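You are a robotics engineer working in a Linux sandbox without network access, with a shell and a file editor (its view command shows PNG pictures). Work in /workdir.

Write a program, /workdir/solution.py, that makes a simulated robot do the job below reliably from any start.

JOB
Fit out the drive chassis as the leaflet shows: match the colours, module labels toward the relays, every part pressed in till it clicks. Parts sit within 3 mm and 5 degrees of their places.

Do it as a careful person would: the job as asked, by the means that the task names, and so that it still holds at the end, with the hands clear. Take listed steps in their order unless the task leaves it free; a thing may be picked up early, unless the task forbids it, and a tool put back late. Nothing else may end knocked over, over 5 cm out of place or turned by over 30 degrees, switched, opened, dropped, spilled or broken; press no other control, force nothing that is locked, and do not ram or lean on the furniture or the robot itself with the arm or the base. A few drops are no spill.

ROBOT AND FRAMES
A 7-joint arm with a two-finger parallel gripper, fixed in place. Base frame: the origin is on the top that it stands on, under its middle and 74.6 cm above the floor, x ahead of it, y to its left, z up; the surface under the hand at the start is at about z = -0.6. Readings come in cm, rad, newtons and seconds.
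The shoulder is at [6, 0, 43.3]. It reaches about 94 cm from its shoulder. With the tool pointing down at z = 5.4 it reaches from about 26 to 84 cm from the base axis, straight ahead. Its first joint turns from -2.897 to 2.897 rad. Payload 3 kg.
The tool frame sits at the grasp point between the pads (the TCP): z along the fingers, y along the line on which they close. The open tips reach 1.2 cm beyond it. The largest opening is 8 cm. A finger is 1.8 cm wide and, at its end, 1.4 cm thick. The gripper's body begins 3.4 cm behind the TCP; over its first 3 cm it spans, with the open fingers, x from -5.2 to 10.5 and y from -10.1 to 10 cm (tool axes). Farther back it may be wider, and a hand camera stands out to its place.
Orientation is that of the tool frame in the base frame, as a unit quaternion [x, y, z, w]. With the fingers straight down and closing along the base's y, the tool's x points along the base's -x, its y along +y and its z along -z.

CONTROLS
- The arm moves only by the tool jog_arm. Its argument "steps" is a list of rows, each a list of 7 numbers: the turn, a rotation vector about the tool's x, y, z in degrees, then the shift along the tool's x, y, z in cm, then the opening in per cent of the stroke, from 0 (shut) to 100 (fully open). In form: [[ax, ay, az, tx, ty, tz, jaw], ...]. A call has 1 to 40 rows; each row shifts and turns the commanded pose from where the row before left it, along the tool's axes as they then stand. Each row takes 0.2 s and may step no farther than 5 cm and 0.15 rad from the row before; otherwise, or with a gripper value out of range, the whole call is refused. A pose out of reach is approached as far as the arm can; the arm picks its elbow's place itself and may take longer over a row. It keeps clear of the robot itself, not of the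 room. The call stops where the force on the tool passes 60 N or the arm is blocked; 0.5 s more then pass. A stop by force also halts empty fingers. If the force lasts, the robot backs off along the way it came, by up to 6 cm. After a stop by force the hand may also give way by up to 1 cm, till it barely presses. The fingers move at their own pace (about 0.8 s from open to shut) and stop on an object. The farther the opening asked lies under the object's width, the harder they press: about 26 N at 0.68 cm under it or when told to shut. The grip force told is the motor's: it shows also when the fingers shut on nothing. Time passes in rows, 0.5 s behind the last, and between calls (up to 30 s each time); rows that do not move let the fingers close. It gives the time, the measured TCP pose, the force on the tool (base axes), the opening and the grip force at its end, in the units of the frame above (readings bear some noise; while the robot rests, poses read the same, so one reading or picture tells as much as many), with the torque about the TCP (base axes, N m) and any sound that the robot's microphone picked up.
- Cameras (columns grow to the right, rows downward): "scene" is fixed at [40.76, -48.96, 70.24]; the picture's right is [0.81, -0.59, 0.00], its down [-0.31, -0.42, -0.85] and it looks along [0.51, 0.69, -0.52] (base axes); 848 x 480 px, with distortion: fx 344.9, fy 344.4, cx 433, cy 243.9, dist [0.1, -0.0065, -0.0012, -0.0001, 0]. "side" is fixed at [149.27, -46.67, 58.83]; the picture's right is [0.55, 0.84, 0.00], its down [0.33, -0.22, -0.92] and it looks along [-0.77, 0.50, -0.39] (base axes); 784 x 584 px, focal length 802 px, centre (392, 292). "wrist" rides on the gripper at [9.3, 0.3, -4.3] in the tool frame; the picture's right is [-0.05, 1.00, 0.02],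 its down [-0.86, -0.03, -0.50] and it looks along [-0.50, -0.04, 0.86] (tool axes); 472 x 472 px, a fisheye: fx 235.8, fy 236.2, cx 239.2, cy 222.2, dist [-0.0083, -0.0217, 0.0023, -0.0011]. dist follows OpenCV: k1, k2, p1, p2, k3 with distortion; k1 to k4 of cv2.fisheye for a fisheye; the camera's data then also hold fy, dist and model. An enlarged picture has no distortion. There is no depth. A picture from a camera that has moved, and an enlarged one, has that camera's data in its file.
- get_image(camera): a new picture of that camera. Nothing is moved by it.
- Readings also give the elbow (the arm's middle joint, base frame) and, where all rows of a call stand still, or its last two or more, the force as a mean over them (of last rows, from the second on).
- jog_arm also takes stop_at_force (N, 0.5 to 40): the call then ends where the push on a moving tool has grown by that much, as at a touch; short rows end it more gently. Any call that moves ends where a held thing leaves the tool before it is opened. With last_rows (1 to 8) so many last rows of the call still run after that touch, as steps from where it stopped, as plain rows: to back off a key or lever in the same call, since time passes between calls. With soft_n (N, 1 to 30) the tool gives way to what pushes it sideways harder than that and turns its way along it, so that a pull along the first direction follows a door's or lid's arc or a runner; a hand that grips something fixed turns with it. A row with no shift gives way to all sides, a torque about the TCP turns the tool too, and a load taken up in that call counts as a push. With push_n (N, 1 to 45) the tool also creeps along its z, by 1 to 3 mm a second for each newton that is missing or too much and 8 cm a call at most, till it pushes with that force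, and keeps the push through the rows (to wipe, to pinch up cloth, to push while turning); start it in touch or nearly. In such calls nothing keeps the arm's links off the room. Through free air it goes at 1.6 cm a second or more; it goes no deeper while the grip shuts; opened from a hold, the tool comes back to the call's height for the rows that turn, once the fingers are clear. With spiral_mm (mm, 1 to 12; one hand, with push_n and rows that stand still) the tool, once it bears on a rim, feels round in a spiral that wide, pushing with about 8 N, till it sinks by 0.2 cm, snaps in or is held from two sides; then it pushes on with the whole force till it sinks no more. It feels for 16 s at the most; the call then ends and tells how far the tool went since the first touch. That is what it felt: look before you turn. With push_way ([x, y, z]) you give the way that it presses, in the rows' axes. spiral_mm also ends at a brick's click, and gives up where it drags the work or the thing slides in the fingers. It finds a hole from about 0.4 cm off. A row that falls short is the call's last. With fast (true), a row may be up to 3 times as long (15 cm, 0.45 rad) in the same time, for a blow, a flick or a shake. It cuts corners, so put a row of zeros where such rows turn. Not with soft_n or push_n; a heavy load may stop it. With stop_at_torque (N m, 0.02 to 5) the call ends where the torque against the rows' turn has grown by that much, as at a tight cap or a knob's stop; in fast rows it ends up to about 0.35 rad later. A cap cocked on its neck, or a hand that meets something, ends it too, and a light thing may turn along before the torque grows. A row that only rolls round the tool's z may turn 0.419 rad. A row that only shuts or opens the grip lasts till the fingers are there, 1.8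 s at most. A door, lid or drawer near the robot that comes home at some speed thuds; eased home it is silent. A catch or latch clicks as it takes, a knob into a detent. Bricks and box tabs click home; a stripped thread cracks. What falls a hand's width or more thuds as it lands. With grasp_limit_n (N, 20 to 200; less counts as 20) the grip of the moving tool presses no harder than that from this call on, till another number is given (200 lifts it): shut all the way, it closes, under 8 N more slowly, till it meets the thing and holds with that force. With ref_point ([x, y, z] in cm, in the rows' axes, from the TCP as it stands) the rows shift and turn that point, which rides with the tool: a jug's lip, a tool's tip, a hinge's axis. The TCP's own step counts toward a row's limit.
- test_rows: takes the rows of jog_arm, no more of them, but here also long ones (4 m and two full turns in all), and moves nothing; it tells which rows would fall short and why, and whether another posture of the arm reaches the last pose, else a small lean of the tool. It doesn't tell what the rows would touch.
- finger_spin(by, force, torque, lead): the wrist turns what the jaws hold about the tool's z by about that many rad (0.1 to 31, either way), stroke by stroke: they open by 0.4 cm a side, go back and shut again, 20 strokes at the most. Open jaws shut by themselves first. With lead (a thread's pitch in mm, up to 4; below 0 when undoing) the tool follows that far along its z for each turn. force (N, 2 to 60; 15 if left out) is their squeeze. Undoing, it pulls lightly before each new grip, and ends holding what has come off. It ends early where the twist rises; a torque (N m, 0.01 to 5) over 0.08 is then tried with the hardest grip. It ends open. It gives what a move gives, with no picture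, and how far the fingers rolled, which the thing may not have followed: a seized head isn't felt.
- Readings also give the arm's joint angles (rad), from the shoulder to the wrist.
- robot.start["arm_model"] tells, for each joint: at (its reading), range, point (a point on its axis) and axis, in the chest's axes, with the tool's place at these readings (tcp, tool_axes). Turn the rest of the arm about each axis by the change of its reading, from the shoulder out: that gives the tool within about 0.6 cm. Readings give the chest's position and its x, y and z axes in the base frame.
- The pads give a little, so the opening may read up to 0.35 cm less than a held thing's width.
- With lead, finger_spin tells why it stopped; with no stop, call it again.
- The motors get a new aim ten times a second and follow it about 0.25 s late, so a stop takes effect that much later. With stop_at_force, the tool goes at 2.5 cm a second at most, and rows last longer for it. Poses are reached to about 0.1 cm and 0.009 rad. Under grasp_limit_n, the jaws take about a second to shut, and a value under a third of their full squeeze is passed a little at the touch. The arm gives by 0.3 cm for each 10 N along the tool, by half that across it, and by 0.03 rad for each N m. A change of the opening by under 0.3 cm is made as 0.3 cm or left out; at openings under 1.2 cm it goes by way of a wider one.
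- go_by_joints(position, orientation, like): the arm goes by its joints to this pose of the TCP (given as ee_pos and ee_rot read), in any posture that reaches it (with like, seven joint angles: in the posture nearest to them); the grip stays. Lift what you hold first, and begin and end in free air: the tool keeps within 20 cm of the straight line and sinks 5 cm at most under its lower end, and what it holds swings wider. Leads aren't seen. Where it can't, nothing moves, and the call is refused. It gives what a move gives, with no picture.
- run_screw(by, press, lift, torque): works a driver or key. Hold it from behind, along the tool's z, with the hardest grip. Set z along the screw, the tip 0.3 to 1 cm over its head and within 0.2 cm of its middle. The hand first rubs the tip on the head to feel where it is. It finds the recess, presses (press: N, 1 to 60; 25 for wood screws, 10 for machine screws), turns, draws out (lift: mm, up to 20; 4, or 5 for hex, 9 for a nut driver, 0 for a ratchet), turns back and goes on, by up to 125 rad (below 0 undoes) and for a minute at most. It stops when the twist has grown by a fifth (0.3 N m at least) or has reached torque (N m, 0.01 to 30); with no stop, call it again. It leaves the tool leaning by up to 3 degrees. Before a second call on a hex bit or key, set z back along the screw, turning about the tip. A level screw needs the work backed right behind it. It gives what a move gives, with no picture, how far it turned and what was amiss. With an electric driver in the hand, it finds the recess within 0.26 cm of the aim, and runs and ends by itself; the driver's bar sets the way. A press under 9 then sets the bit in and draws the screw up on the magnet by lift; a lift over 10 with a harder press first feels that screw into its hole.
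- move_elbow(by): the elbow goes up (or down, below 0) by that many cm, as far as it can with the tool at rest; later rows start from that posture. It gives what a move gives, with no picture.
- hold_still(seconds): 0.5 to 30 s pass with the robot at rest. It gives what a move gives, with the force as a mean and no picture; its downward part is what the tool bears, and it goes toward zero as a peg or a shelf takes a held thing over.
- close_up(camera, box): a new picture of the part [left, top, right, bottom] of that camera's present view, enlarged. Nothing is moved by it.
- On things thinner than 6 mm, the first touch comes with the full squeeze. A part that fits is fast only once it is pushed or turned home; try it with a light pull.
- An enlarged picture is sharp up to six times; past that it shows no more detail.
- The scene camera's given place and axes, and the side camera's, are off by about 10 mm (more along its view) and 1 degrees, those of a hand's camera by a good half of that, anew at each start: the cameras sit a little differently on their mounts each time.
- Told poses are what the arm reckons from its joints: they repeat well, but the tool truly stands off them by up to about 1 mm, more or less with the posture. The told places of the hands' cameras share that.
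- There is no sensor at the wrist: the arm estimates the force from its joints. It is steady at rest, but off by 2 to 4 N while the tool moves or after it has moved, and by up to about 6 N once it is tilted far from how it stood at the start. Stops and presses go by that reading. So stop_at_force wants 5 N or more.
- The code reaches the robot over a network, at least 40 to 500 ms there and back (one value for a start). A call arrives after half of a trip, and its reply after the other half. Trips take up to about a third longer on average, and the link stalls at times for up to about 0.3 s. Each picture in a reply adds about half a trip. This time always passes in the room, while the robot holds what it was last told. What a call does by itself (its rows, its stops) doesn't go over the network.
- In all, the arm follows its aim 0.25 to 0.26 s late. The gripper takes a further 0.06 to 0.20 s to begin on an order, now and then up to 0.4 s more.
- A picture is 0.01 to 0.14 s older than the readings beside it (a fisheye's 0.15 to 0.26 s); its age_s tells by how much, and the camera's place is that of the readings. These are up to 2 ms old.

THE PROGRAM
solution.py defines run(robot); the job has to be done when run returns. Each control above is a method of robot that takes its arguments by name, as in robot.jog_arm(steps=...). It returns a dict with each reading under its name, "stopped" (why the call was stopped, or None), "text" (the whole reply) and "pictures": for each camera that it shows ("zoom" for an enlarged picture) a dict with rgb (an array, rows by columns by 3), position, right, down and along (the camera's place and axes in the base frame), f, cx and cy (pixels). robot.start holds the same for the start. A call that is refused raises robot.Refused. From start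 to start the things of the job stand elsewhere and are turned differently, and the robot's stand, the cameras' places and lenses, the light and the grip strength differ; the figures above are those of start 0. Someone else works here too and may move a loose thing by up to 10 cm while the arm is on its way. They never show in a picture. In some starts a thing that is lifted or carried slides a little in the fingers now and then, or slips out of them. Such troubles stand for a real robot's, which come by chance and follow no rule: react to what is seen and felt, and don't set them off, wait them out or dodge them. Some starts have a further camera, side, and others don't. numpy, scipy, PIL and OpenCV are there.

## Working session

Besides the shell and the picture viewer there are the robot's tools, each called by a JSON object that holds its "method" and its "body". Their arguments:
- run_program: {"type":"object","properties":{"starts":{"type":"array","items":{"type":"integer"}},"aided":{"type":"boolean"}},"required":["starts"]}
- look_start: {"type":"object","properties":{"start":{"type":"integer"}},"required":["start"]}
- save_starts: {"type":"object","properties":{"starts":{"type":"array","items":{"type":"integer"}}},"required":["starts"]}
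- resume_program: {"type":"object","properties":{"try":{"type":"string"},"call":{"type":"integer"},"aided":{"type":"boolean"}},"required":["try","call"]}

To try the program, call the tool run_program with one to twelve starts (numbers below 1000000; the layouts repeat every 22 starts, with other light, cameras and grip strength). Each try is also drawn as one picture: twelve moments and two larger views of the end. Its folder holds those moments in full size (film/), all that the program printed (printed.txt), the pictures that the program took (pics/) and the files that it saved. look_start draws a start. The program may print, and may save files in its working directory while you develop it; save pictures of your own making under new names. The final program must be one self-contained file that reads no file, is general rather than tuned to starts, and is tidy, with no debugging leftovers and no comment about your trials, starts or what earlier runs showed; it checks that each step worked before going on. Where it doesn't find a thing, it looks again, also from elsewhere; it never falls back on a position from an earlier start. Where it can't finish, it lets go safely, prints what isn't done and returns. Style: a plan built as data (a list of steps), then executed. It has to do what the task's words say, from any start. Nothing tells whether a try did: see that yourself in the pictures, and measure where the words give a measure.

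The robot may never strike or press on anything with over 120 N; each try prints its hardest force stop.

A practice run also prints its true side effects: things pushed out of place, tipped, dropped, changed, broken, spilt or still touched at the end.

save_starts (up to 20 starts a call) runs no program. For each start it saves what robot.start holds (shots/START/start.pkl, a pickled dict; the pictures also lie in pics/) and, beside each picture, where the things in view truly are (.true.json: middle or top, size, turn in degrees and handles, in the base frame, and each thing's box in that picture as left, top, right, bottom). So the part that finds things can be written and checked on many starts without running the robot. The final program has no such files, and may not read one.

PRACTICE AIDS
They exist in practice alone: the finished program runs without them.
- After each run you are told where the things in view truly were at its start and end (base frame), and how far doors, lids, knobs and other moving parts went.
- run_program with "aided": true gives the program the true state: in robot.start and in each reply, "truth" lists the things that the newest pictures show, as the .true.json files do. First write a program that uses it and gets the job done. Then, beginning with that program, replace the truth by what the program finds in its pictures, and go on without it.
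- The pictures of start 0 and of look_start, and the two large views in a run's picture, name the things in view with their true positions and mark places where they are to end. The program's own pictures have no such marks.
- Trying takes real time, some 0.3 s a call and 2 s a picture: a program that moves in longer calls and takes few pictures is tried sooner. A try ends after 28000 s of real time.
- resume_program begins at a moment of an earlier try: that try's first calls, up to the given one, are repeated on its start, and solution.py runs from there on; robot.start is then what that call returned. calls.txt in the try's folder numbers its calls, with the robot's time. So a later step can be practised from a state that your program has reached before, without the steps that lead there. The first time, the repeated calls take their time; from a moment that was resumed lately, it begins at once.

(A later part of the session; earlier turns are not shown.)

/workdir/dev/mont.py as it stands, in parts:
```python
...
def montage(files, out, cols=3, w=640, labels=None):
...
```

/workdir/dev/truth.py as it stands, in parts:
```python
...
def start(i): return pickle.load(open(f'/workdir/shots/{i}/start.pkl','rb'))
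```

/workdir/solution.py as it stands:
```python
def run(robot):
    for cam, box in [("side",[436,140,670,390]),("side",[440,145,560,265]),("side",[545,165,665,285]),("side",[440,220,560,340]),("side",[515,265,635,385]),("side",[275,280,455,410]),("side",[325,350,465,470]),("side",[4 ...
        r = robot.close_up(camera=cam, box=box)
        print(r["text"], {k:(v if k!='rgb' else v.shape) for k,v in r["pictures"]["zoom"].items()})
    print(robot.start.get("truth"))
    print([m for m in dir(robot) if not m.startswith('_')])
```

View /workdir/pics/m1.png

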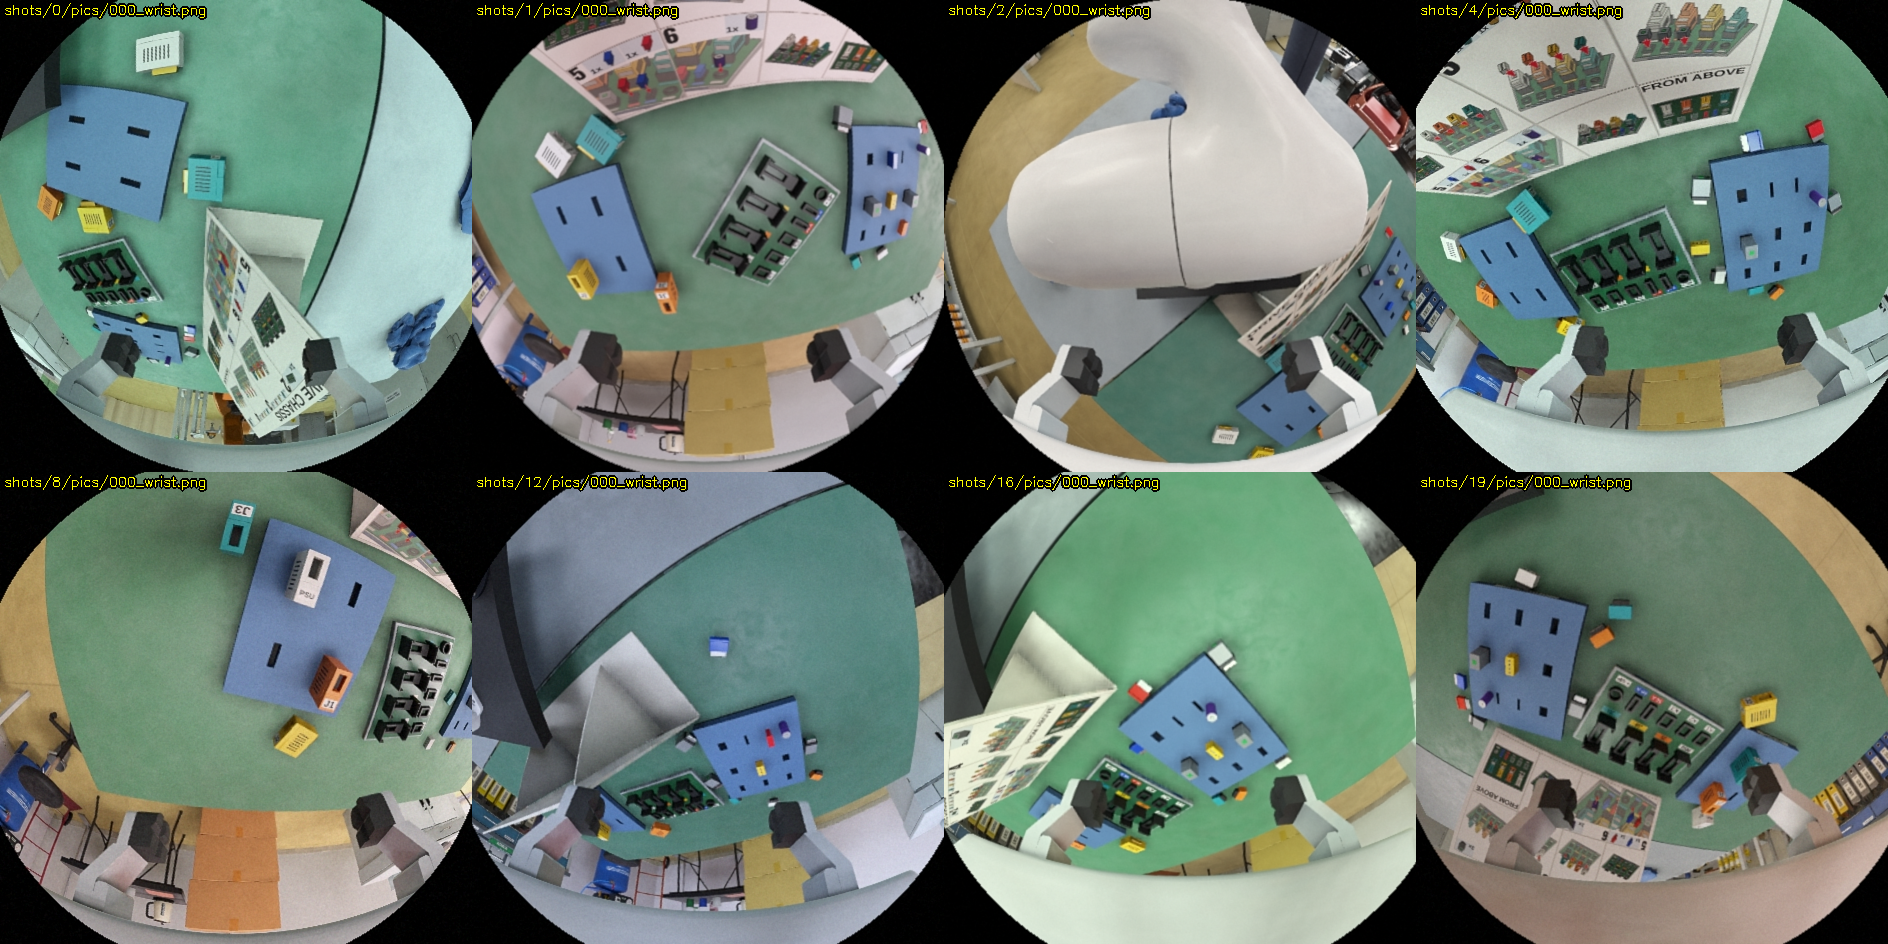

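```bash
cd /workdir && cat > dev/x_base.py <<'EOF'
import time, pickle, os
import numpy as np, cv2
from scipy.spatial.transform import Rotation as Rot
np.set_printoptions(precision=3,suppress=True,linewidth=200)
def pose(R,p):
    T=np.eye(4); T[:3,:3]=R; T[:3,3]=p; return T
def rv(v): return Rot.from_rotvec(v).as_matrix()
def down(yaw_deg,p,tilt=0):
    """yaw: direction of tool x in the base; tilt about tool y"""
    a=np.radians(yaw_deg); x=np.array([np.cos(a),np.sin(a),0]); z=np.array([0,0,-1.]); y=np.cross(z,x)
    return pose(np.c_[x,y,z]@rv([0,np.radians(tilt),0]),p)
def project(pic,P):
    P=np.atleast_2d(P)-pic['position']; c=np.c_[P@pic['right'],P@pic['down'],P@pic['along']]
    m=pic.get('model')
    if m=='fisheye':
        r=np.hypot(c[:,0],c[:,1])+1e-9; th=np.arctan2(r,c[:,2]); k=pic['dist']
        d=th*(1+k[0]*th**2+k[1]*th**4+k[2]*th**6+k[3]*th**8); x,y=c[:,0]/r*d,c[:,1]/r*d
    else:
        x,y=c[:,0]/c[:,2],c[:,1]/c[:,2]
        if m=='radial':
            k=pic['dist']; r2=x*x+y*y; g=1+k[0]*r2+k[1]*r2**2; x,y=x*g,y*g
    return np.c_[pic['f']*x+pic['cx'],pic.get('fy',pic['f'])*y+pic['cy']]
class X:
    def __init__(s,robot):
        s.r=robot; s.last=robot.start; s.jaw=100; s.log=[]
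        p=robot.start['pictures']['wrist']; s.w=dict(p); s.fixed=dict(robot.start['pictures'])
        s.mount=np.linalg.inv(s.T())@pose(np.c_[p['right'],p['down'],p['along']],p['position'])
    def T(s): return pose(Rot.from_quat(s.last['ee_rot']).as_matrix(),s.last['ee_pos'])
    def call(s,name,**k):
        t=time.time(); r=getattr(s.r,name)(**k)
        if 'ee_pos' in r: s.last=r
        print(name,'%.1fs'%(time.time()-t),list(r['pictures']) if r.get('pictures') else '',r['text'].split('elbow')[0].replace('\n',' | '), r['text'].split('chest axes')[-1].split('\n')[1:], r['stopped'])
        return r
    def move(s,G,jaw=None,step=4,**k):
        if jaw is not None: s.jaw=jaw
        A=s.T(); w=Rot.from_matrix(A[:3,:3].T@G[:3,:3]).as_rotvec(); d=G[:3,3]-A[:3,3]
        n=max(1,int(np.ceil(max(np.linalg.norm(d)/step,np.linalg.norm(w)/0.14))))
        rows=[[*np.degrees(w/n),*((A[:3,:3]@rv(w*i/n)).T@d/n),s.jaw] for i in range(n)]
        for i in range(0,n,40): r=s.call('jog_arm',steps=np.array(rows[i:i+40]).tolist(),**k)
        E=np.linalg.inv(G)@s.T(); print('   err',E[:3,3],np.degrees(Rot.from_matrix(E[:3,:3]).as_rotvec()))
        return r
    def wrist(s):
        C=s.T()@s.mount; return dict(s.w,position=C[:3,3],right=C[:3,0],down=C[:3,1],along=C[:3,2])
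    def zoom(s,cam,P,rad,tag=''):
        pic=s.wrist() if cam=='wrist' else s.fixed[cam]
        u,v=project(pic,P)[0]; h=pic['f']*rad/np.linalg.norm(P-pic['position'])
        r=s.call('close_up',camera=cam,box=[int(u-h),int(v-h),int(u+h),int(v+h)])
        s.log.append((tag,cam,s.T(),s.last['grip_width'],r['pictures']['zoom'],r.get('truth'),[int(u-h),int(v-h),int(u+h),int(v+h)]))
    def image(s,cam,tag=''):
        r=s.call('get_image',camera=cam)
        s.log.append((tag,cam,s.T(),s.last['grip_width'],r['pictures'][cam],r.get('truth'),None))
    def save(s): pickle.dump(s.log,open('log.pkl','wb'))
EOF
cat > dev/x1.py <<'EOF'
def run(robot):
    x=X(robot)
    t=time.time(); a=np.random.rand(500,500); [a@a for _ in range(20)]; print('mm',time.time()-t)
    t=time.time(); sum(i*i for i in range(3000000)); print('py',time.time()-t)
    try:
        x.move(down(180,[60,45,36]))
        for yaw,jaw in [(180,100),(90,100),(90,0),(270,30)]:
            if yaw==270: x.move(down(180,[60,45,36]))
            x.move(down(yaw,[60,45,36]),jaw); x.move(down(yaw,[60,45,36]),jaw)
            x.zoom('side',np.array([60,45,44.]),13,'hand%d'%yaw)
            x.zoom('side',np.array([60,45,38.]),4.5,'fing%d'%yaw)
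            if jaw==100: x.image('side','full%d'%yaw)
        x.move(down(180,[60,45,36]),100)
        ch=np.array([56.5,22.2,1.0])
        for yaw,tilt,p in [(180,0,[55,22,20]),(180,30,[63,22,22]),(120,0,[55,22,18]),(240,0,[55,22,18]),(244,0,[56,22,9])]:
            x.move(down(yaw,p,tilt))
            x.image('wrist','ch')
            x.zoom('wrist',ch,14 if p[2]>10 else 7,'ch')
            x.zoom('wrist',ch,5,'ch')
        x.zoom('wrist',x.T()[:3,3],4,'fingers')
        G=down(150,[55,10,25])
        x.call('go_by_joints',position=G[:3,3].tolist(),orientation=Rot.from_matrix(G[:3,:3]).as_quat().tolist())
        x.call('hold_still',seconds=1)
    finally: x.save()
EOF
cat dev/x_base.py dev/x1.py > solution.py
```

```text
(no output)
```

{"method": "run_program", "body": {"starts": [1]}}

```text
start 1: the program crashed; ended at 4 s after 4 calls; force stops 0; side effects: none; picture: runs/005_start1/film.png
truly, at the start (base frame, cm): drive chassis middle [56.5, 22.2, 1.7], turned 154.0 degrees; white power module middle [44.0, -13.1, 0.7], turned 133.0 degrees; orange drive module middle [70.2, 4.9, 2.4], turned -80.0 degrees; yellow drive module middle [67.0, -11.2, 3.5], turned 101.0 degrees; teal drive module middle [42.6, -4.1, 0.7], turned 119.0 degrees; white terminal plug middle [63.0, 52.1, 0.2], turned -141.0 degrees; orange terminal plug middle [55.4, 54.0, 1.9], turned 99.0 degrees; yellow terminal plug middle [49.8, 46.8, 1.9], turned -77.0 degrees; teal terminal plug middle [65.2, 45.0, 0.2], turned 129.0 degrees; plug-in relay middle [51.1, 41.2, 2.6], turned -77.0 degrees; plug-in relay middle [48.4, 52.4, 2.6], turned -77.0 degrees; plug-in relay middle [37.7, 32.7, 0.5], turned 178.0 degrees; red flat fuse middle [33.2, 55.6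, -0.1], turned -63.0 degrees; blue flat fuse middle [42.1, 44.0, 2.0], turned -77.0 degrees; clock battery middle [38.0, 53.1, 3.0], turned -34.0 degrees; drive chassis leaflet middle [25.5, 16.3, 12.7], turned 105.0 degrees
truly, at the end (base frame, cm): drive chassis middle [56.5, 22.2, 1.7], turned 154.0 degrees; white power module middle [44.0, -13.1, 0.7], turned 133.0 degrees; orange drive module middle [70.2, 4.9, 2.4], turned -80.0 degrees; yellow drive module middle [67.0, -11.2, 3.5], turned 101.0 degrees; teal drive module middle [42.6, -4.1, 0.7], turned 119.0 degrees; white terminal plug middle [63.0, 52.1, 0.2], turned -141.0 degrees; orange terminal plug middle [55.4, 54.0, 1.9], turned 99.0 degrees; yellow terminal plug middle [49.8, 46.8, 1.9], turned -77.0 degrees; teal terminal plug middle [65.2, 45.0, 0.2], turned 129.0 degrees; plug-in relay middle [51.1, 41.2, 2.6], turned -77.0 degrees; plug-in relay middle [48.4, 52.4, 2.6], turned -77.0 degrees; plug-in relay middle [37.7, 32.7, 0.5], turned 178.0 degrees; red flat fuse middle [33.2, 55.6, -0.1], turned -63.0 degrees; blue flat fuse middle [42.1, 44.0, 2.0], turned -77.0 degrees; clock battery middle [38.0, 53.1, 3.0], turned -34.0 degrees; chassis plug board middle [48.4, 46.4, 0.4], turned 103.0 degrees
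mm 0.1103968620300293
py 0.13674545288085938
jog_arm 1.1s  clock: 2.6 | ee_pos: [60.01, 45.02, 35.95] | ee_rot: [-0.001, 1.0, -0.002, -0.001] | force: [0.8, -1.4, 1.7] | moment: [0.2, -0.15, -0.03] | grip_width: 8.0 | finger_force: 0.2 | joint angles: [0.527, 0.553, 0.213, 1.478, -0.126, 1.126, 0.763] |  [] None
   err [-0.01  0.02  0.05] [ 0.229  0.115 -0.115]
jog_arm 0.4s  clock: 3.5 | ee_pos: [59.99, 44.97, 36.05] | ee_rot: [-0.001, 1.0, 0.0, 0.0] | force: [0.9, -1.1, 1.4] | moment: [0.12, -0.15, -0.04] | grip_width: 8.0 | finger_force: 0.0 | joint angles: [0.525, 0.55, 0.215, 1.482, -0.122, 1.122, 0.761] |  [] None
   err [ 0.01 -0.03 -0.05] [ 0.     0.    -0.115]
jog_arm 0.4s  clock: 4.3 | ee_pos: [59.98, 44.96, 35.94] | ee_rot: [-0.001, 1.0, 0.0, 0.0] | force: [0.1, -0.9, 1.6] | moment: [0.11, -0.22, -0.01] | grip_width: 8.0 | finger_force: 0.1 | joint angles: [0.525, 0.552, 0.215, 1.484, -0.124, 1.121, 0.761] |  [] None
   err [ 0.02 -0.04  0.06] [ 0.     0.    -0.115]
Traceback (most recent call last):
  File "solution.py", line 62, in run
    x.zoom('side',np.array([60,45,44.]),13,'hand%d'%yaw)
    ~~~~~~^^^^^^^^^^^^^^^^^^^^^^^^^^^^^^^^^^^^^^^^^^^^^^
  File "solution.py", line 47, in zoom
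    r=s.call('close_up',camera=cam,box=[int(u-h),int(v-h),int(u+h),int(v+h)])
  File "solution.py", line 30, in call
    t=time.time(); r=getattr(s.r,name)(**k)
                     ~~~~~~~~~~~~~~~~~^^^^^
Refused: -183 is not a number from 0 to 584
```

```bash
cd /workdir; d=$(ls -d runs/* | tail -1); ls $d; cut -c1-330 $d/printed.txt
```

```text
calls.txt
film
film.png
log.pkl
pics
printed.txt
solution.py
mm 0.1103968620300293
py 0.13674545288085938
jog_arm 1.1s  clock: 2.6 | ee_pos: [60.01, 45.02, 35.95] | ee_rot: [-0.001, 1.0, -0.002, -0.001] | force: [0.8, -1.4, 1.7] | moment: [0.2, -0.15, -0.03] | grip_width: 8.0 | finger_force: 0.2 | joint angles: [0.527, 0.553, 0.213, 1.478, -0.126, 1.126, 0.763] |  [] None
   err [-0.01  0.02  0.05] [ 0.229  0.115 -0.115]
jog_arm 0.4s  clock: 3.5 | ee_pos: [59.99, 44.97, 36.05] | ee_rot: [-0.001, 1.0, 0.0, 0.0] | force: [0.9, -1.1, 1.4] | moment: [0.12, -0.15, -0.04] | grip_width: 8.0 | finger_force: 0.0 | joint angles: [0.525, 0.55, 0.215, 1.482, -0.122, 1.122, 0.761] |  [] None
   err [ 0.01 -0.03 -0.05] [ 0.     0.    -0.115]
jog_arm 0.4s  clock: 4.3 | ee_pos: [59.98, 44.96, 35.94] | ee_rot: [-0.001, 1.0, 0.0, 0.0] | force: [0.1, -0.9, 1.6] | moment: [0.11, -0.22, -0.01] | grip_width: 8.0 | finger_force: 0.1 | joint angles: [0.525, 0.552, 0.215, 1.484, -0.124, 1.121, 0.761] |  [] None
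   err [ 0.02 -0.04  0.06] [ 0.     0.    -0.115]
Traceback (most recent call last):
  File "solution.py", line 62, in run
    x.zoom('side',np.array([60,45,44.]),13,'hand%d'%yaw)
    ~~~~~~^^^^^^^^^^^^^^^^^^^^^^^^^^^^^^^^^^^^^^^^^^^^^^
  File "solution.py", line 47, in zoom
    r=s.call('close_up',camera=cam,box=[int(u-h),int(v-h),int(u+h),int(v+h)])
  File "solution.py", line 30, in call
    t=time.time(); r=getattr(s.r,name)(**k)
                     ~~~~~~~~~~~~~~~~~^^^^^
Refused: -183 is not a number from 0 to 584
```

```bash
cd /workdir && python3 - <<'EOF'
s=open('dev/x_base.py').read()
s=s.replace("""        r=s.call('close_up',camera=cam,box=[int(u-h),int(v-h),int(u+h),int(v+h)])
""","""        H,W=pic['rgb'].shape[:2]; h=min(h,H/2); u=np.clip(u,h,W-h); v=np.clip(v,h,H-h)
        r=s.call('close_up',camera=cam,box=[int(u-h),int(v-h),int(u+h),int(v+h)])
""")
open('dev/x_base.py','w').write(s)
s=open('dev/x1.py').read()
s=s.replace("[60,45,36]","[62,45,11]").replace("[60,45,44.]","[62,45,20.]").replace("[60,45,38.]","[62,45,13.]")
s=s.replace("        ch=np.array","        x.move(down(180,[62,45,20]),100)\n        ch=np.array")
open('dev/x1.py','w').write(s)
EOF
cat dev/x_base.py dev/x1.py > solution.py
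```

```text
(no output)
```

{"method": "run_program", "body": {"starts": [1], "aided": true}}

```text
start 1: the program ran to its end; ended at 41 s after 45 calls; force stops 0; side effects: none; picture: runs/006_start1/film.png
truly, at the start (base frame, cm): drive chassis middle [56.5, 22.2, 1.7], turned 154.0 degrees; white power module middle [44.0, -13.1, 0.7], turned 133.0 degrees; orange drive module middle [70.2, 4.9, 2.4], turned -80.0 degrees; yellow drive module middle [67.0, -11.2, 3.5], turned 101.0 degrees; teal drive module middle [42.6, -4.1, 0.7], turned 119.0 degrees; white terminal plug middle [63.0, 52.1, 0.2], turned -141.0 degrees; orange terminal plug middle [55.4, 54.0, 1.9], turned 99.0 degrees; yellow terminal plug middle [49.8, 46.8, 1.9], turned -77.0 degrees; teal terminal plug middle [65.2, 45.0, 0.2], turned 129.0 degrees; plug-in relay middle [51.1, 41.2, 2.6], turned -77.0 degrees; plug-in relay middle [48.4, 52.4, 2.6], turned -77.0 degrees; plug-in relay middle [37.7, 32.7, 0.5], turned 178.0 degrees; red flat fuse middle [33.2, 55.6, -0.1], turned -63.0 degrees; blue flat fuse middle [42.1, 44.0, 2.0], turned -77.0 degrees; clock battery middle [38.0, 53.1, 3.0], turned -34.0 degrees; drive chassis leaflet middle [25.5, 16.3, 12.7], turned 105.0 degrees
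truly, at the end (base frame, cm): drive chassis middle [56.5, 22.2, 1.7], turned 154.0 degrees; white power module middle [44.0, -13.1, 0.7], turned 133.0 degrees; orange drive module middle [70.2, 4.9, 2.4], turned -80.0 degrees; yellow drive module middle [67.0, -11.2, 3.5], turned 101.0 degrees; teal drive module middle [42.6, -4.1, 0.7], turned 119.0 degrees; white terminal plug middle [63.0, 52.1, 0.2], turned -141.0 degrees; orange terminal plug middle [55.4, 54.0, 1.9], turned 99.0 degrees; yellow terminal plug middle [49.8, 46.8, 1.9], turned -77.0 degrees; teal terminal plug middle [65.2, 45.0, 0.2], turned 129.0 degrees; plug-in relay middle [51.1, 41.2, 2.6], turned -77.0 degrees; plug-in relay middle [48.4, 52.4, 2.6], turned -77.0 degrees; plug-in relay middle [37.7, 32.7, 0.5], turned 178.0 degrees; red flat fuse middle [33.2, 55.6, -0.1], turned -63.0 degrees; blue flat fuse middle [42.1, 44.0, 2.0], turned -77.0 degrees; clock battery middle [38.0, 53.1, 3.0], turned -34.0 degrees; chassis module board middle [60.4, -8.4, 0.4], turned 101.0 degrees
les: [0.386, 0.754, -0.084, 1.466, 0.208, 1.436, 0.229] |  [] None
   err [-0.01   0.02   0.017] [0.302 0.128 0.2  ]
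get_image 0.7s ['wrist'] taken [] None
close_up 0.6s ['zoom'] 1.73 times; it has an f, cx and cy of its own [] None
close_up 0.5s ['zoom'] 5.81 times; it has an f, cx and cy of its own [] None
jog_arm 1.2s  clock: 30.6 | ee_pos: [55.01, 21.98, 18.02] | ee_rot: [0.502, 0.865, 0.004, 0.001] | force: [0.9, 0.1, 0.4] | moment: [0.02, -0.09, -0.14] | grip_width: 8.0 | finger_force: 0.1 | joint angles: [0.773, 0.429, -0.326, 2.258, 0.295, 0.487, 1.264] |  [] None
   err [-0.022 -0.001 -0.02 ] [-0.454  0.13   0.257]
get_image 1.0s ['wrist'] taken [] None
close_up 0.6s ['zoom'] 1.11 times; it has an f, cx and cy of its own [] None
close_up 0.6s ['zoom'] 4.49 times; it has an f, cx and cy of its own [] None
jog_arm 1.6s  clock: 34.9 | ee_pos: [54.98, 22.09, 17.94] | ee_rot: [-0.502, 0.865, -0.001, -0.005] | force: [0.2, -0.5, 0.2] | moment: [0.04, -0.16, -0.16] | grip_width: 8.0 | finger_force: 0.0 | joint angles: [0.344, 0.41, 0.073, 2.253, -0.068, 0.492, -0.579] |  [] None
   err [-0.068  0.062  0.06 ] [-0.187  0.553 -0.257]
get_image 0.8s ['wrist'] taken [] None
close_up 0.6s ['zoom'] 1.13 times; it has an f, cx and cy of its own [] None
close_up 0.5s ['zoom'] 4.51 times; it has an f, cx and cy of its own [] None
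jog_arm 0.7s  clock: 36.8 | ee_pos: [56.02, 21.86, 8.99] | ee_rot: [-0.53, 0.848, 0.0, 0.0] | force: [0.7, -0.2, 0.0] | moment: [0.06, -0.1, -0.04] | grip_width: 8.0 | finger_force: 0.2 | joint angles: [0.36, 0.651, 0.044, 2.164, -0.086, 0.326, -0.644] |  [] None
   err [ 0.117 -0.079  0.01 ] [ 0.     0.    -0.011]
get_image 0.9s ['wrist'] taken [] None
close_up 0.8s ['zoom'] 1.79 times; it has an f, cx and cy of its own [] None
close_up 0.6s ['zoom'] 2.80 times; it has an f, cx and cy of its own [] None
close_up 0.6s ['zoom'] 0.48 times; it has an f, cx and cy of its own [] None
go_by_joints 1.1s  clock: 39.7 | ee_pos: [54.96, 10.0, 25.03] | ee_rot: [0.26, 0.965, 0.001, 0.0] | force: [1.0, 0.0, -2.1] | moment: [0.1, 0.01, 0.01] | grip_width: 8.0 | finger_force: 0.0 | joint angles: [1.122, 0.26, -0.897, 2.389, 0.356, 0.618, 0.475] |  [] None
hold_still 0.7s  clock: 41.3 | ee_pos: [54.96, 10.01, 25.02] | ee_rot: [0.259, 0.966, 0.001, 0.0] | force: [0.9, 0.2, -1.8] | mean force: [0.96, 0.15, -1.81] | moment: [0.08, 0.01, 0.01] | grip_width: 8.0 | finger_force: 0.1 | joint angles: [1.122, 0.26, -0.897, 2.389, 0.356, 0.616, 0.473] |  [] None
```

```bash
cd /workdir; d=$(ls -d runs/* | tail -1); ls $d; cut -c1-130 $d/printed.txt | tail -42; cd dev; python3 -c "
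import pickle,sys; from mont import *
L=pickle.load(open('../$d/log.pkl','rb'))
L=[l for l in L if l[1]=='side']
montage([l[4]['rgb'][...,::-1].copy() for l in L][:9],'../pics/m1.png',3,660,[l[0] for l in L])"
```

```text
calls.txt
film
film.png
log.pkl
pics
printed.txt
solution.py
close_up 0.7s ['zoom'] 2.03 times; it has an f, cx and cy of its own [] None
close_up 0.6s ['zoom'] 6.02 times; it has an f, cx and cy of its own [] None
jog_arm 1.4s  clock: 15.0 | ee_pos: [62.01, 45.02, 11.05] | ee_rot: [0.0, 1.0, -0.003, -0.001] | force: [1.2, -1.5, -1.1] | moment
   err [-0.01  0.02 -0.05] [ 0.344  0.115 -0.   ]
jog_arm 1.3s  clock: 18.1 | ee_pos: [62.02, 45.0, 10.97] | ee_rot: [0.707, -0.707, -0.002, 0.001] | force: [1.6, -0.4, 1.0] | mome
   err [ 0.   -0.02  0.03] [-0.243 -0.081 -0.   ]
jog_arm 0.7s  clock: 18.9 | ee_pos: [62.02, 44.99, 11.04] | ee_rot: [-0.706, 0.708, 0.001, 0.004] | force: [0.8, -0.5, 0.7] | mome
   err [ 0.01 -0.02 -0.04] [ 0.243 -0.405  0.162]
close_up 0.7s ['zoom'] 2.03 times; it has an f, cx and cy of its own [] None
close_up 0.7s ['zoom'] 6.02 times; it has an f, cx and cy of its own [] None
jog_arm 1.4s  clock: 22.3 | ee_pos: [62.02, 45.0, 11.04] | ee_rot: [0.0, 1.0, 0.001, 0.0] | force: [1.4, 0.6, 0.4] | moment: [0.01
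   err [-0.02  0.   -0.04] [-0.115  0.    -0.   ]
jog_arm 0.6s  clock: 23.5 | ee_pos: [61.98, 45.06, 20.08] | ee_rot: [-0.003, 1.0, 0.0, 0.001] | force: [1.1, -0.9, -0.8] | moment:
   err [ 0.02  0.06 -0.08] [-0.    -0.115 -0.344]
jog_arm 1.4s  clock: 25.6 | ee_pos: [54.86, 22.0, 20.08] | ee_rot: [0.001, 1.0, 0.001, 0.0] | force: [1.2, 0.2, -0.4] | moment: [0
   err [ 0.14  0.   -0.08] [-0.115  0.     0.115]
get_image 0.7s ['wrist'] taken [] None
close_up 0.6s ['zoom'] 1.34 times; it has an f, cx and cy of its own [] None
close_up 0.5s ['zoom'] 4.98 times; it has an f, cx and cy of its own [] None
jog_arm 0.7s  clock: 27.6 | ee_pos: [63.0, 22.02, 21.98] | ee_rot: [0.001, 0.966, -0.003, -0.26] | force: [-1.6, -0.1, 0.8] | mome
   err [-0.01   0.02   0.017] [0.302 0.128 0.2  ]
get_image 0.7s ['wrist'] taken [] None
close_up 0.6s ['zoom'] 1.73 times; it has an f, cx and cy of its own [] None
close_up 0.5s ['zoom'] 5.81 times; it has an f, cx and cy of its own [] None
jog_arm 1.2s  clock: 30.6 | ee_pos: [55.01, 21.98, 18.02] | ee_rot: [0.502, 0.865, 0.004, 0.001] | force: [0.9, 0.1, 0.4] | moment
   err [-0.022 -0.001 -0.02 ] [-0.454  0.13   0.257]
get_image 1.0s ['wrist'] taken [] None
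close_up 0.6s ['zoom'] 1.11 times; it has an f, cx and cy of its own [] None
close_up 0.6s ['zoom'] 4.49 times; it has an f, cx and cy of its own [] None
jog_arm 1.6s  clock: 34.9 | ee_pos: [54.98, 22.09, 17.94] | ee_rot: [-0.502, 0.865, -0.001, -0.005] | force: [0.2, -0.5, 0.2] | mo
   err [-0.068  0.062  0.06 ] [-0.187  0.553 -0.257]
get_image 0.8s ['wrist'] taken [] None
close_up 0.6s ['zoom'] 1.13 times; it has an f, cx and cy of its own [] None
close_up 0.5s ['zoom'] 4.51 times; it has an f, cx and cy of its own [] None
jog_arm 0.7s  clock: 36.8 | ee_pos: [56.02, 21.86, 8.99] | ee_rot: [-0.53, 0.848, 0.0, 0.0] | force: [0.7, -0.2, 0.0] | moment: [0
   err [ 0.117 -0.079  0.01 ] [ 0.     0.    -0.011]
get_image 0.9s ['wrist'] taken [] None
close_up 0.8s ['zoom'] 1.79 times; it has an f, cx and cy of its own [] None
close_up 0.6s ['zoom'] 2.80 times; it has an f, cx and cy of its own [] None
close_up 0.6s ['zoom'] 0.48 times; it has an f, cx and cy of its own [] None
go_by_joints 1.1s  clock: 39.7 | ee_pos: [54.96, 10.0, 25.03] | ee_rot: [0.26, 0.965, 0.001, 0.0] | force: [1.0, 0.0, -2.1] | mome
hold_still 0.7s  clock: 41.3 | ee_pos: [54.96, 10.01, 25.02] | ee_rot: [0.259, 0.966, 0.001, 0.0] | force: [0.9, 0.2, -1.8] | mean
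```

View /workdir/pics/m1.png

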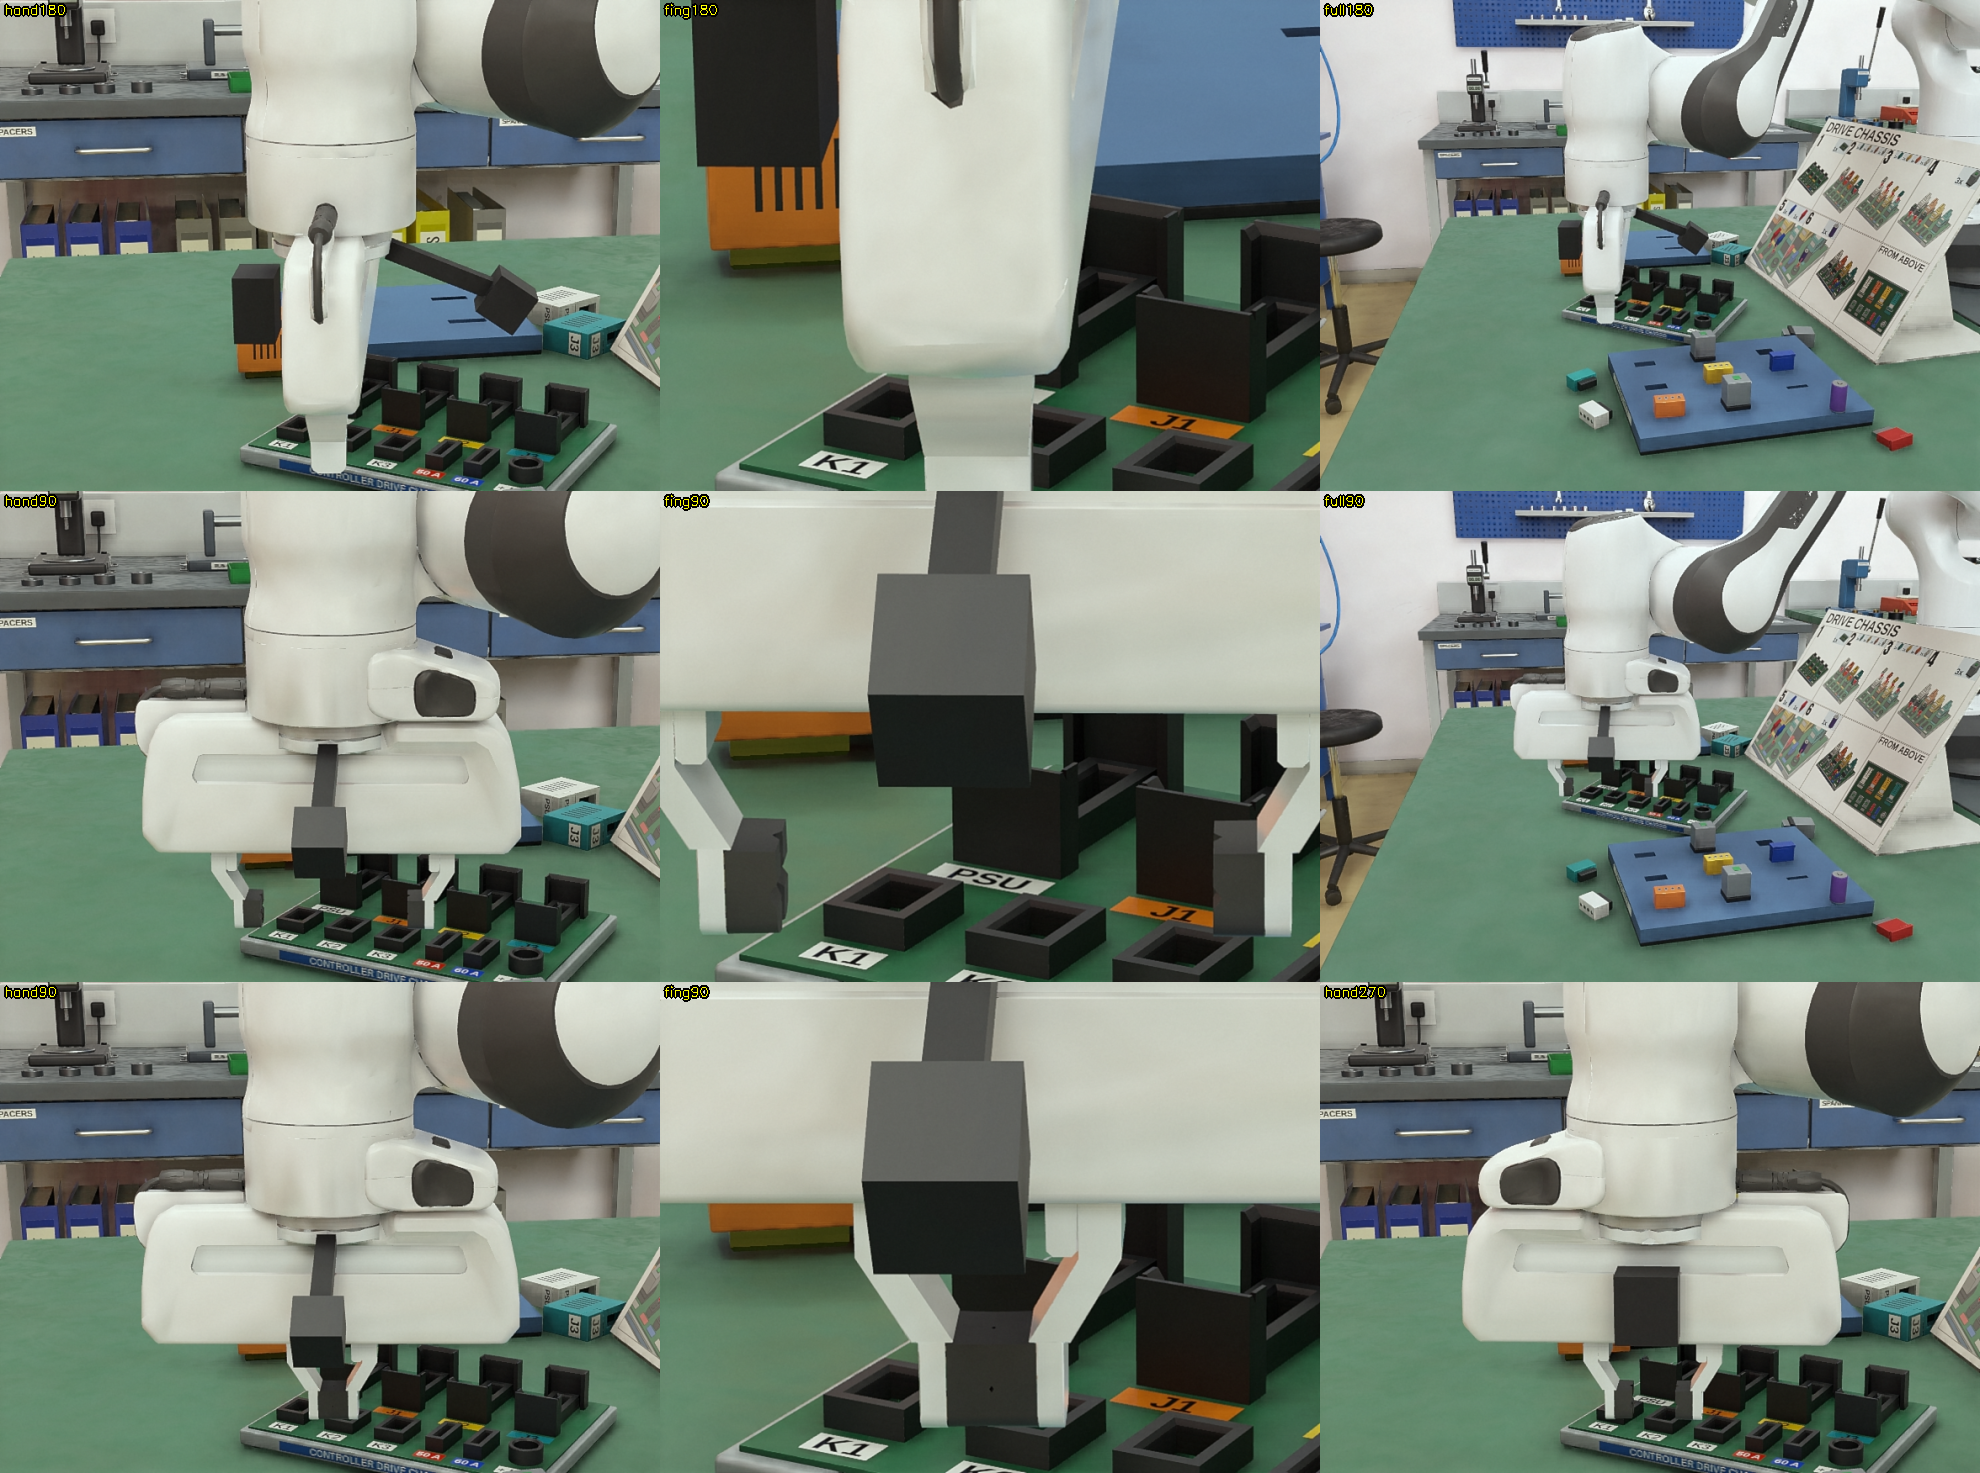

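```bash
cd /workdir/dev; python3 -c "
import pickle,sys; from mont import *
L=pickle.load(open('../runs/006_start1/log.pkl','rb'))
L=[l for l in L if l[1]=='wrist']
for l in L: print(l[6],l[4]['f'],l[4]['cx'],l[4]['cy'],l[4]['age_s'],l[4]['position'],l[4]['along'])
L=[L[i] for i in (3,4,5,7,12,13,14,15)]
montage([l[4]['rgb'][...,::-1].copy() for l in L],'../pics/m1.png',4,472,[l[0] for l in L])"
```

```text
None 229.8 231.5 230.3 0.214 [46.24 21.85 24.32] [ 0.5017  0.0021 -0.865 ]
[107, 78, 360, 331] 307.9 230.7 295.7 0.195 [46.25 21.88 24.32] [ 0.5013  0.0012 -0.8653]
[189, 159, 279, 250] 1143.7 222.4 372.2 0.222 [46.25 21.89 24.32] [ 0.5011  0.0009 -0.8654]
None 229.8 231.5 230.3 0.195 [57.63 21.89 29.94] [ 4.0e-04 -2.9e-03 -1.0e+00]
[123, 110, 345, 332] 397.0 229.3 259.5 0.22 [57.63 21.91 29.95] [ 0.0015 -0.0028 -1.    ]
[195, 181, 274, 260] 1335.2 217.6 295.5 0.214 [57.63 21.92 29.95] [ 0.0018 -0.0029 -1.    ]
None 229.8 231.5 230.3 0.195 [50.55 29.38 22.25] [ 0.2552 -0.4268 -0.8676]
[106, 65, 384, 342] 254.3 201.9 299.0 0.193 [50.54 29.37 22.25] [ 0.2552 -0.4266 -0.8677]
[196, 154, 295, 253] 1030.7 166.7 366.5 0.22 [50.54 29.37 22.25] [ 0.2551 -0.4265 -0.8677]
None 229.8 231.5 230.3 0.192 [50.88 14.52 22.29] [ 0.2413  0.428  -0.871 ]
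[81, 69, 358, 345] 260.5 265.9 290.9 0.196 [50.87 14.53 22.29] [ 0.2419  0.4279 -0.8709]
[170, 158, 269, 257] 1035.8 294.8 347.2 0.213 [50.87 14.54 22.29] [ 0.2422  0.4279 -0.8708]
None 229.8 231.5 230.3 0.223 [52.39 14.07 13.24] [ 0.2188  0.45   -0.8659]
[123, 151, 334, 362] 411.3 244.0 168.9 0.197 [52.39 14.07 13.24] [ 0.219   0.45   -0.8658]
[153, 181, 303, 332] 644.2 247.7 148.5 0.224 [52.39 14.06 13.25] [ 0.2192  0.45   -0.8658]
[136, 269, 328, 461] 110.1 235.8 235.8 0.195 [52.39 14.06 13.25] [ 0.2192  0.45   -0.8658]
```

View /workdir/pics/m1.png

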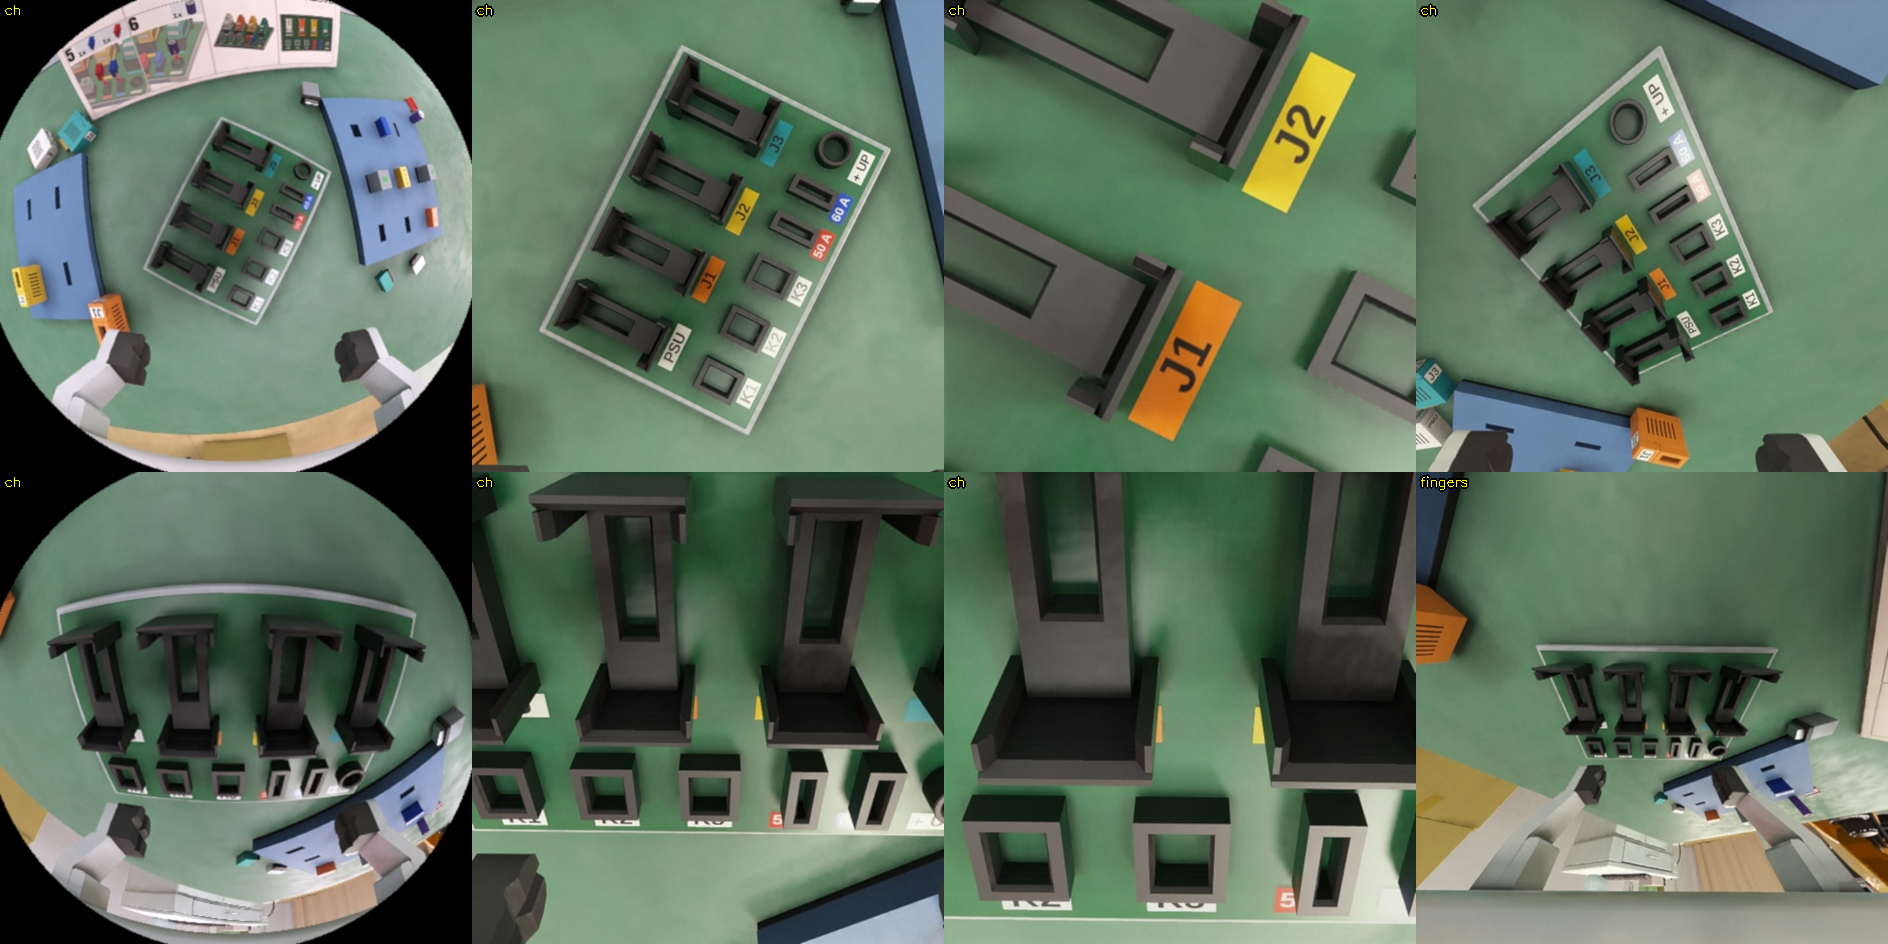

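```bash
mkdir -p /workdir/dev/src && cd /workdir
cat > dev/x_kin.py <<'EOF'
class Kin:
    def __init__(s,start):
        m=start['arm_model']; C=np.array(start['chest axes']).T; o=np.array(start['chest position'])
        s.at=np.array(m['at']); s.lo,s.hi=np.array(m['range']).T
        s.pt=np.array(m['point'])@C.T+o; s.ax=np.array(m['axis'])@C.T; s.ax/=np.linalg.norm(s.ax,axis=1)[:,None]
        s.T0=pose(Rot.from_matrix(C@np.array(m['tool_axes']).T).as_matrix(),C@m['tcp']+o)
    def fk(s,q):
        T=np.eye(4); A=[];P=[]
        for i in range(7):
            A.append(T[:3,:3]@s.ax[i]); P.append(T[:3,:3]@s.pt[i]+T[:3,3])
            R=rv(s.ax[i]*(q[i]-s.at[i])); T=T@pose(R,s.pt[i]-R@s.pt[i])
        T=T@s.T0; A=np.array(A); P=np.array(P)
        return T,np.r_[np.cross(A,T[:3,3]-P).T/30,A.T]
    def ik(s,G,q0):
        best=None
        az=np.arctan2(G[1,3],G[0,3]-6)
        for seed in [q0]+[[az,.4,0,2,a,.8,b] for a in (0,-1.2,1.2) for b in (-2.6,-.8,1)]:
            q=np.array(seed,float)
            for it in range(60):
                T,J=s.fk(q); e=np.r_[(G[:3,3]-T[:3,3])/30,Rot.from_matrix(G[:3,:3]@T[:3,:3].T).as_rotvec()]
                Ji=J.T@np.linalg.inv(J@J.T+1e-3*np.eye(6)); n=np.zeros(7); n[2]=-.3*q[2]*(it<45)
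                d=Ji@(e-J@n)+n; q=np.clip(q+d/max(1,abs(d).max()/.5),s.lo+.08,s.hi-.08)
            if np.linalg.norm(e)<2e-3:
                c=abs(q-q0).sum()+3*abs(q[2])+abs(q[4])
                if best is None or c<best[0]: best=(c,q)
        return None if best is None else best[1]
def look(x,P,az,el,dist,roll=0):
    """camera at azimuth az, elevation el from P; the hand is above the camera for roll 180"""
    az,el=np.radians([az,el]); d=np.array([np.cos(az)*np.cos(el),np.sin(az)*np.cos(el),np.sin(el)])
    r=np.array([-np.sin(az),np.cos(az),0]); R=np.c_[r,np.cross(-d,r),-d]@rv([0,0,np.radians(roll)])
    return pose(R,np.array(P)+dist*d)@np.linalg.inv(x.mount)
def go(x,K,G):
    q=K.ik(G,np.array(x.last['joint angles']))
    if q is None: print('no ik'); return False
    try: r=x.call('go_by_joints',position=G[:3,3].tolist(),orientation=Rot.from_matrix(G[:3,:3]).as_quat().tolist(),like=q.tolist())
    except x.r.Refused as e: print('REFUSED',e); return False
    E=np.linalg.inv(G)@x.T(); print('   dq',np.array(r['joint angles'])-q,'err',E[:3,3],np.degrees(Rot.from_matrix(E[:3,:3]).as_rotvec()))
    x.call('hold_still',seconds=0.5)
    return True
EOF
cat > dev/x2.py <<'EOF'
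def run(robot):
    x=X(robot); K=Kin(robot.start); TR=robot.start['truth']
    try:
        go(x,K,down(180,[58,15,30]))
        for st in [0]*4+[0.02]*6+[-0.02]*6+[0.1,-0.1,0.1,-0.1,1,-1,1,-1]:
            r=robot.jog_arm(steps=[[0,0,0,st,0,0,100]]); print('step',st,r['ee_pos'],r['ee_rot'],end=' ')
            r=robot.hold_still(seconds=1); print(r['ee_pos'],r['ee_rot']); x.last=r
        print(robot.test_rows(steps=[[0,0,0,-60,0,0,100]]))
        for az in (-20,15,50,85):
            a=np.radians(az)
            go(x,K,look(x,[6+50*np.cos(a),50*np.sin(a),0],180+az,90,58)); x.image('wrist','survey')
        ch=[t for t in TR if t['name']=='drive chassis'][0]; c=np.array(ch['centre'])
        for az,el,roll in [(180,90,0),(180,55,0),(100,60,0),(20,65,0),(270,60,0),(0,55,180),(90,55,180),(270,55,180),(300,90,0)]:
            if go(x,K,look(x,c,az,el,27,roll)):
                x.zoom('wrist',c,15,'ch')
                for dx in (-6,6):
                    for dy in (-4,4): x.zoom('wrist',c+rv([0,0,np.radians(ch['yaw'])])@[dx,dy,0],7,'chq')
        for t in TR:
            if 'leaflet' in t['name'] or 'chassis' in t['name']: continue
            c=np.array(t['centre']); a0=np.degrees(np.arctan2(c[1],c[0]-6))
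            for az,el,roll in [(0,80,180),(70,50,250),(-70,50,110)]:
                G=look(x,c,a0+az,el,26,roll)
                if np.hypot(G[0,3]-6,G[1,3])>45 and go(x,K,G):
                    x.zoom('wrist',c,5.5 if 'module' in t['name'] else 4,t['name'])
                    if 'yellow' in t['name'] or 'relay' in t['name'] or 'module' in t['name']: x.zoom('wrist',c,16,'wide')
        for az in (-20,15,50):
            go(x,K,down(180,[60,15,35]))
            if go(x,K,look(x,[25,15,12],az,45,42,180)): x.image('wrist','leaf'); x.zoom('wrist',np.array([25,15,12.]),27,'leafz')
        go(x,K,down(180,[60,15,35]))
        if go(x,K,look(x,[20,45,60],-45,-10,50,180)): x.image('wrist','scenecam')
    finally: x.save()
EOF
cat dev/x_base.py dev/x_kin.py dev/x2.py > solution.py
```

```text
(no output)
```

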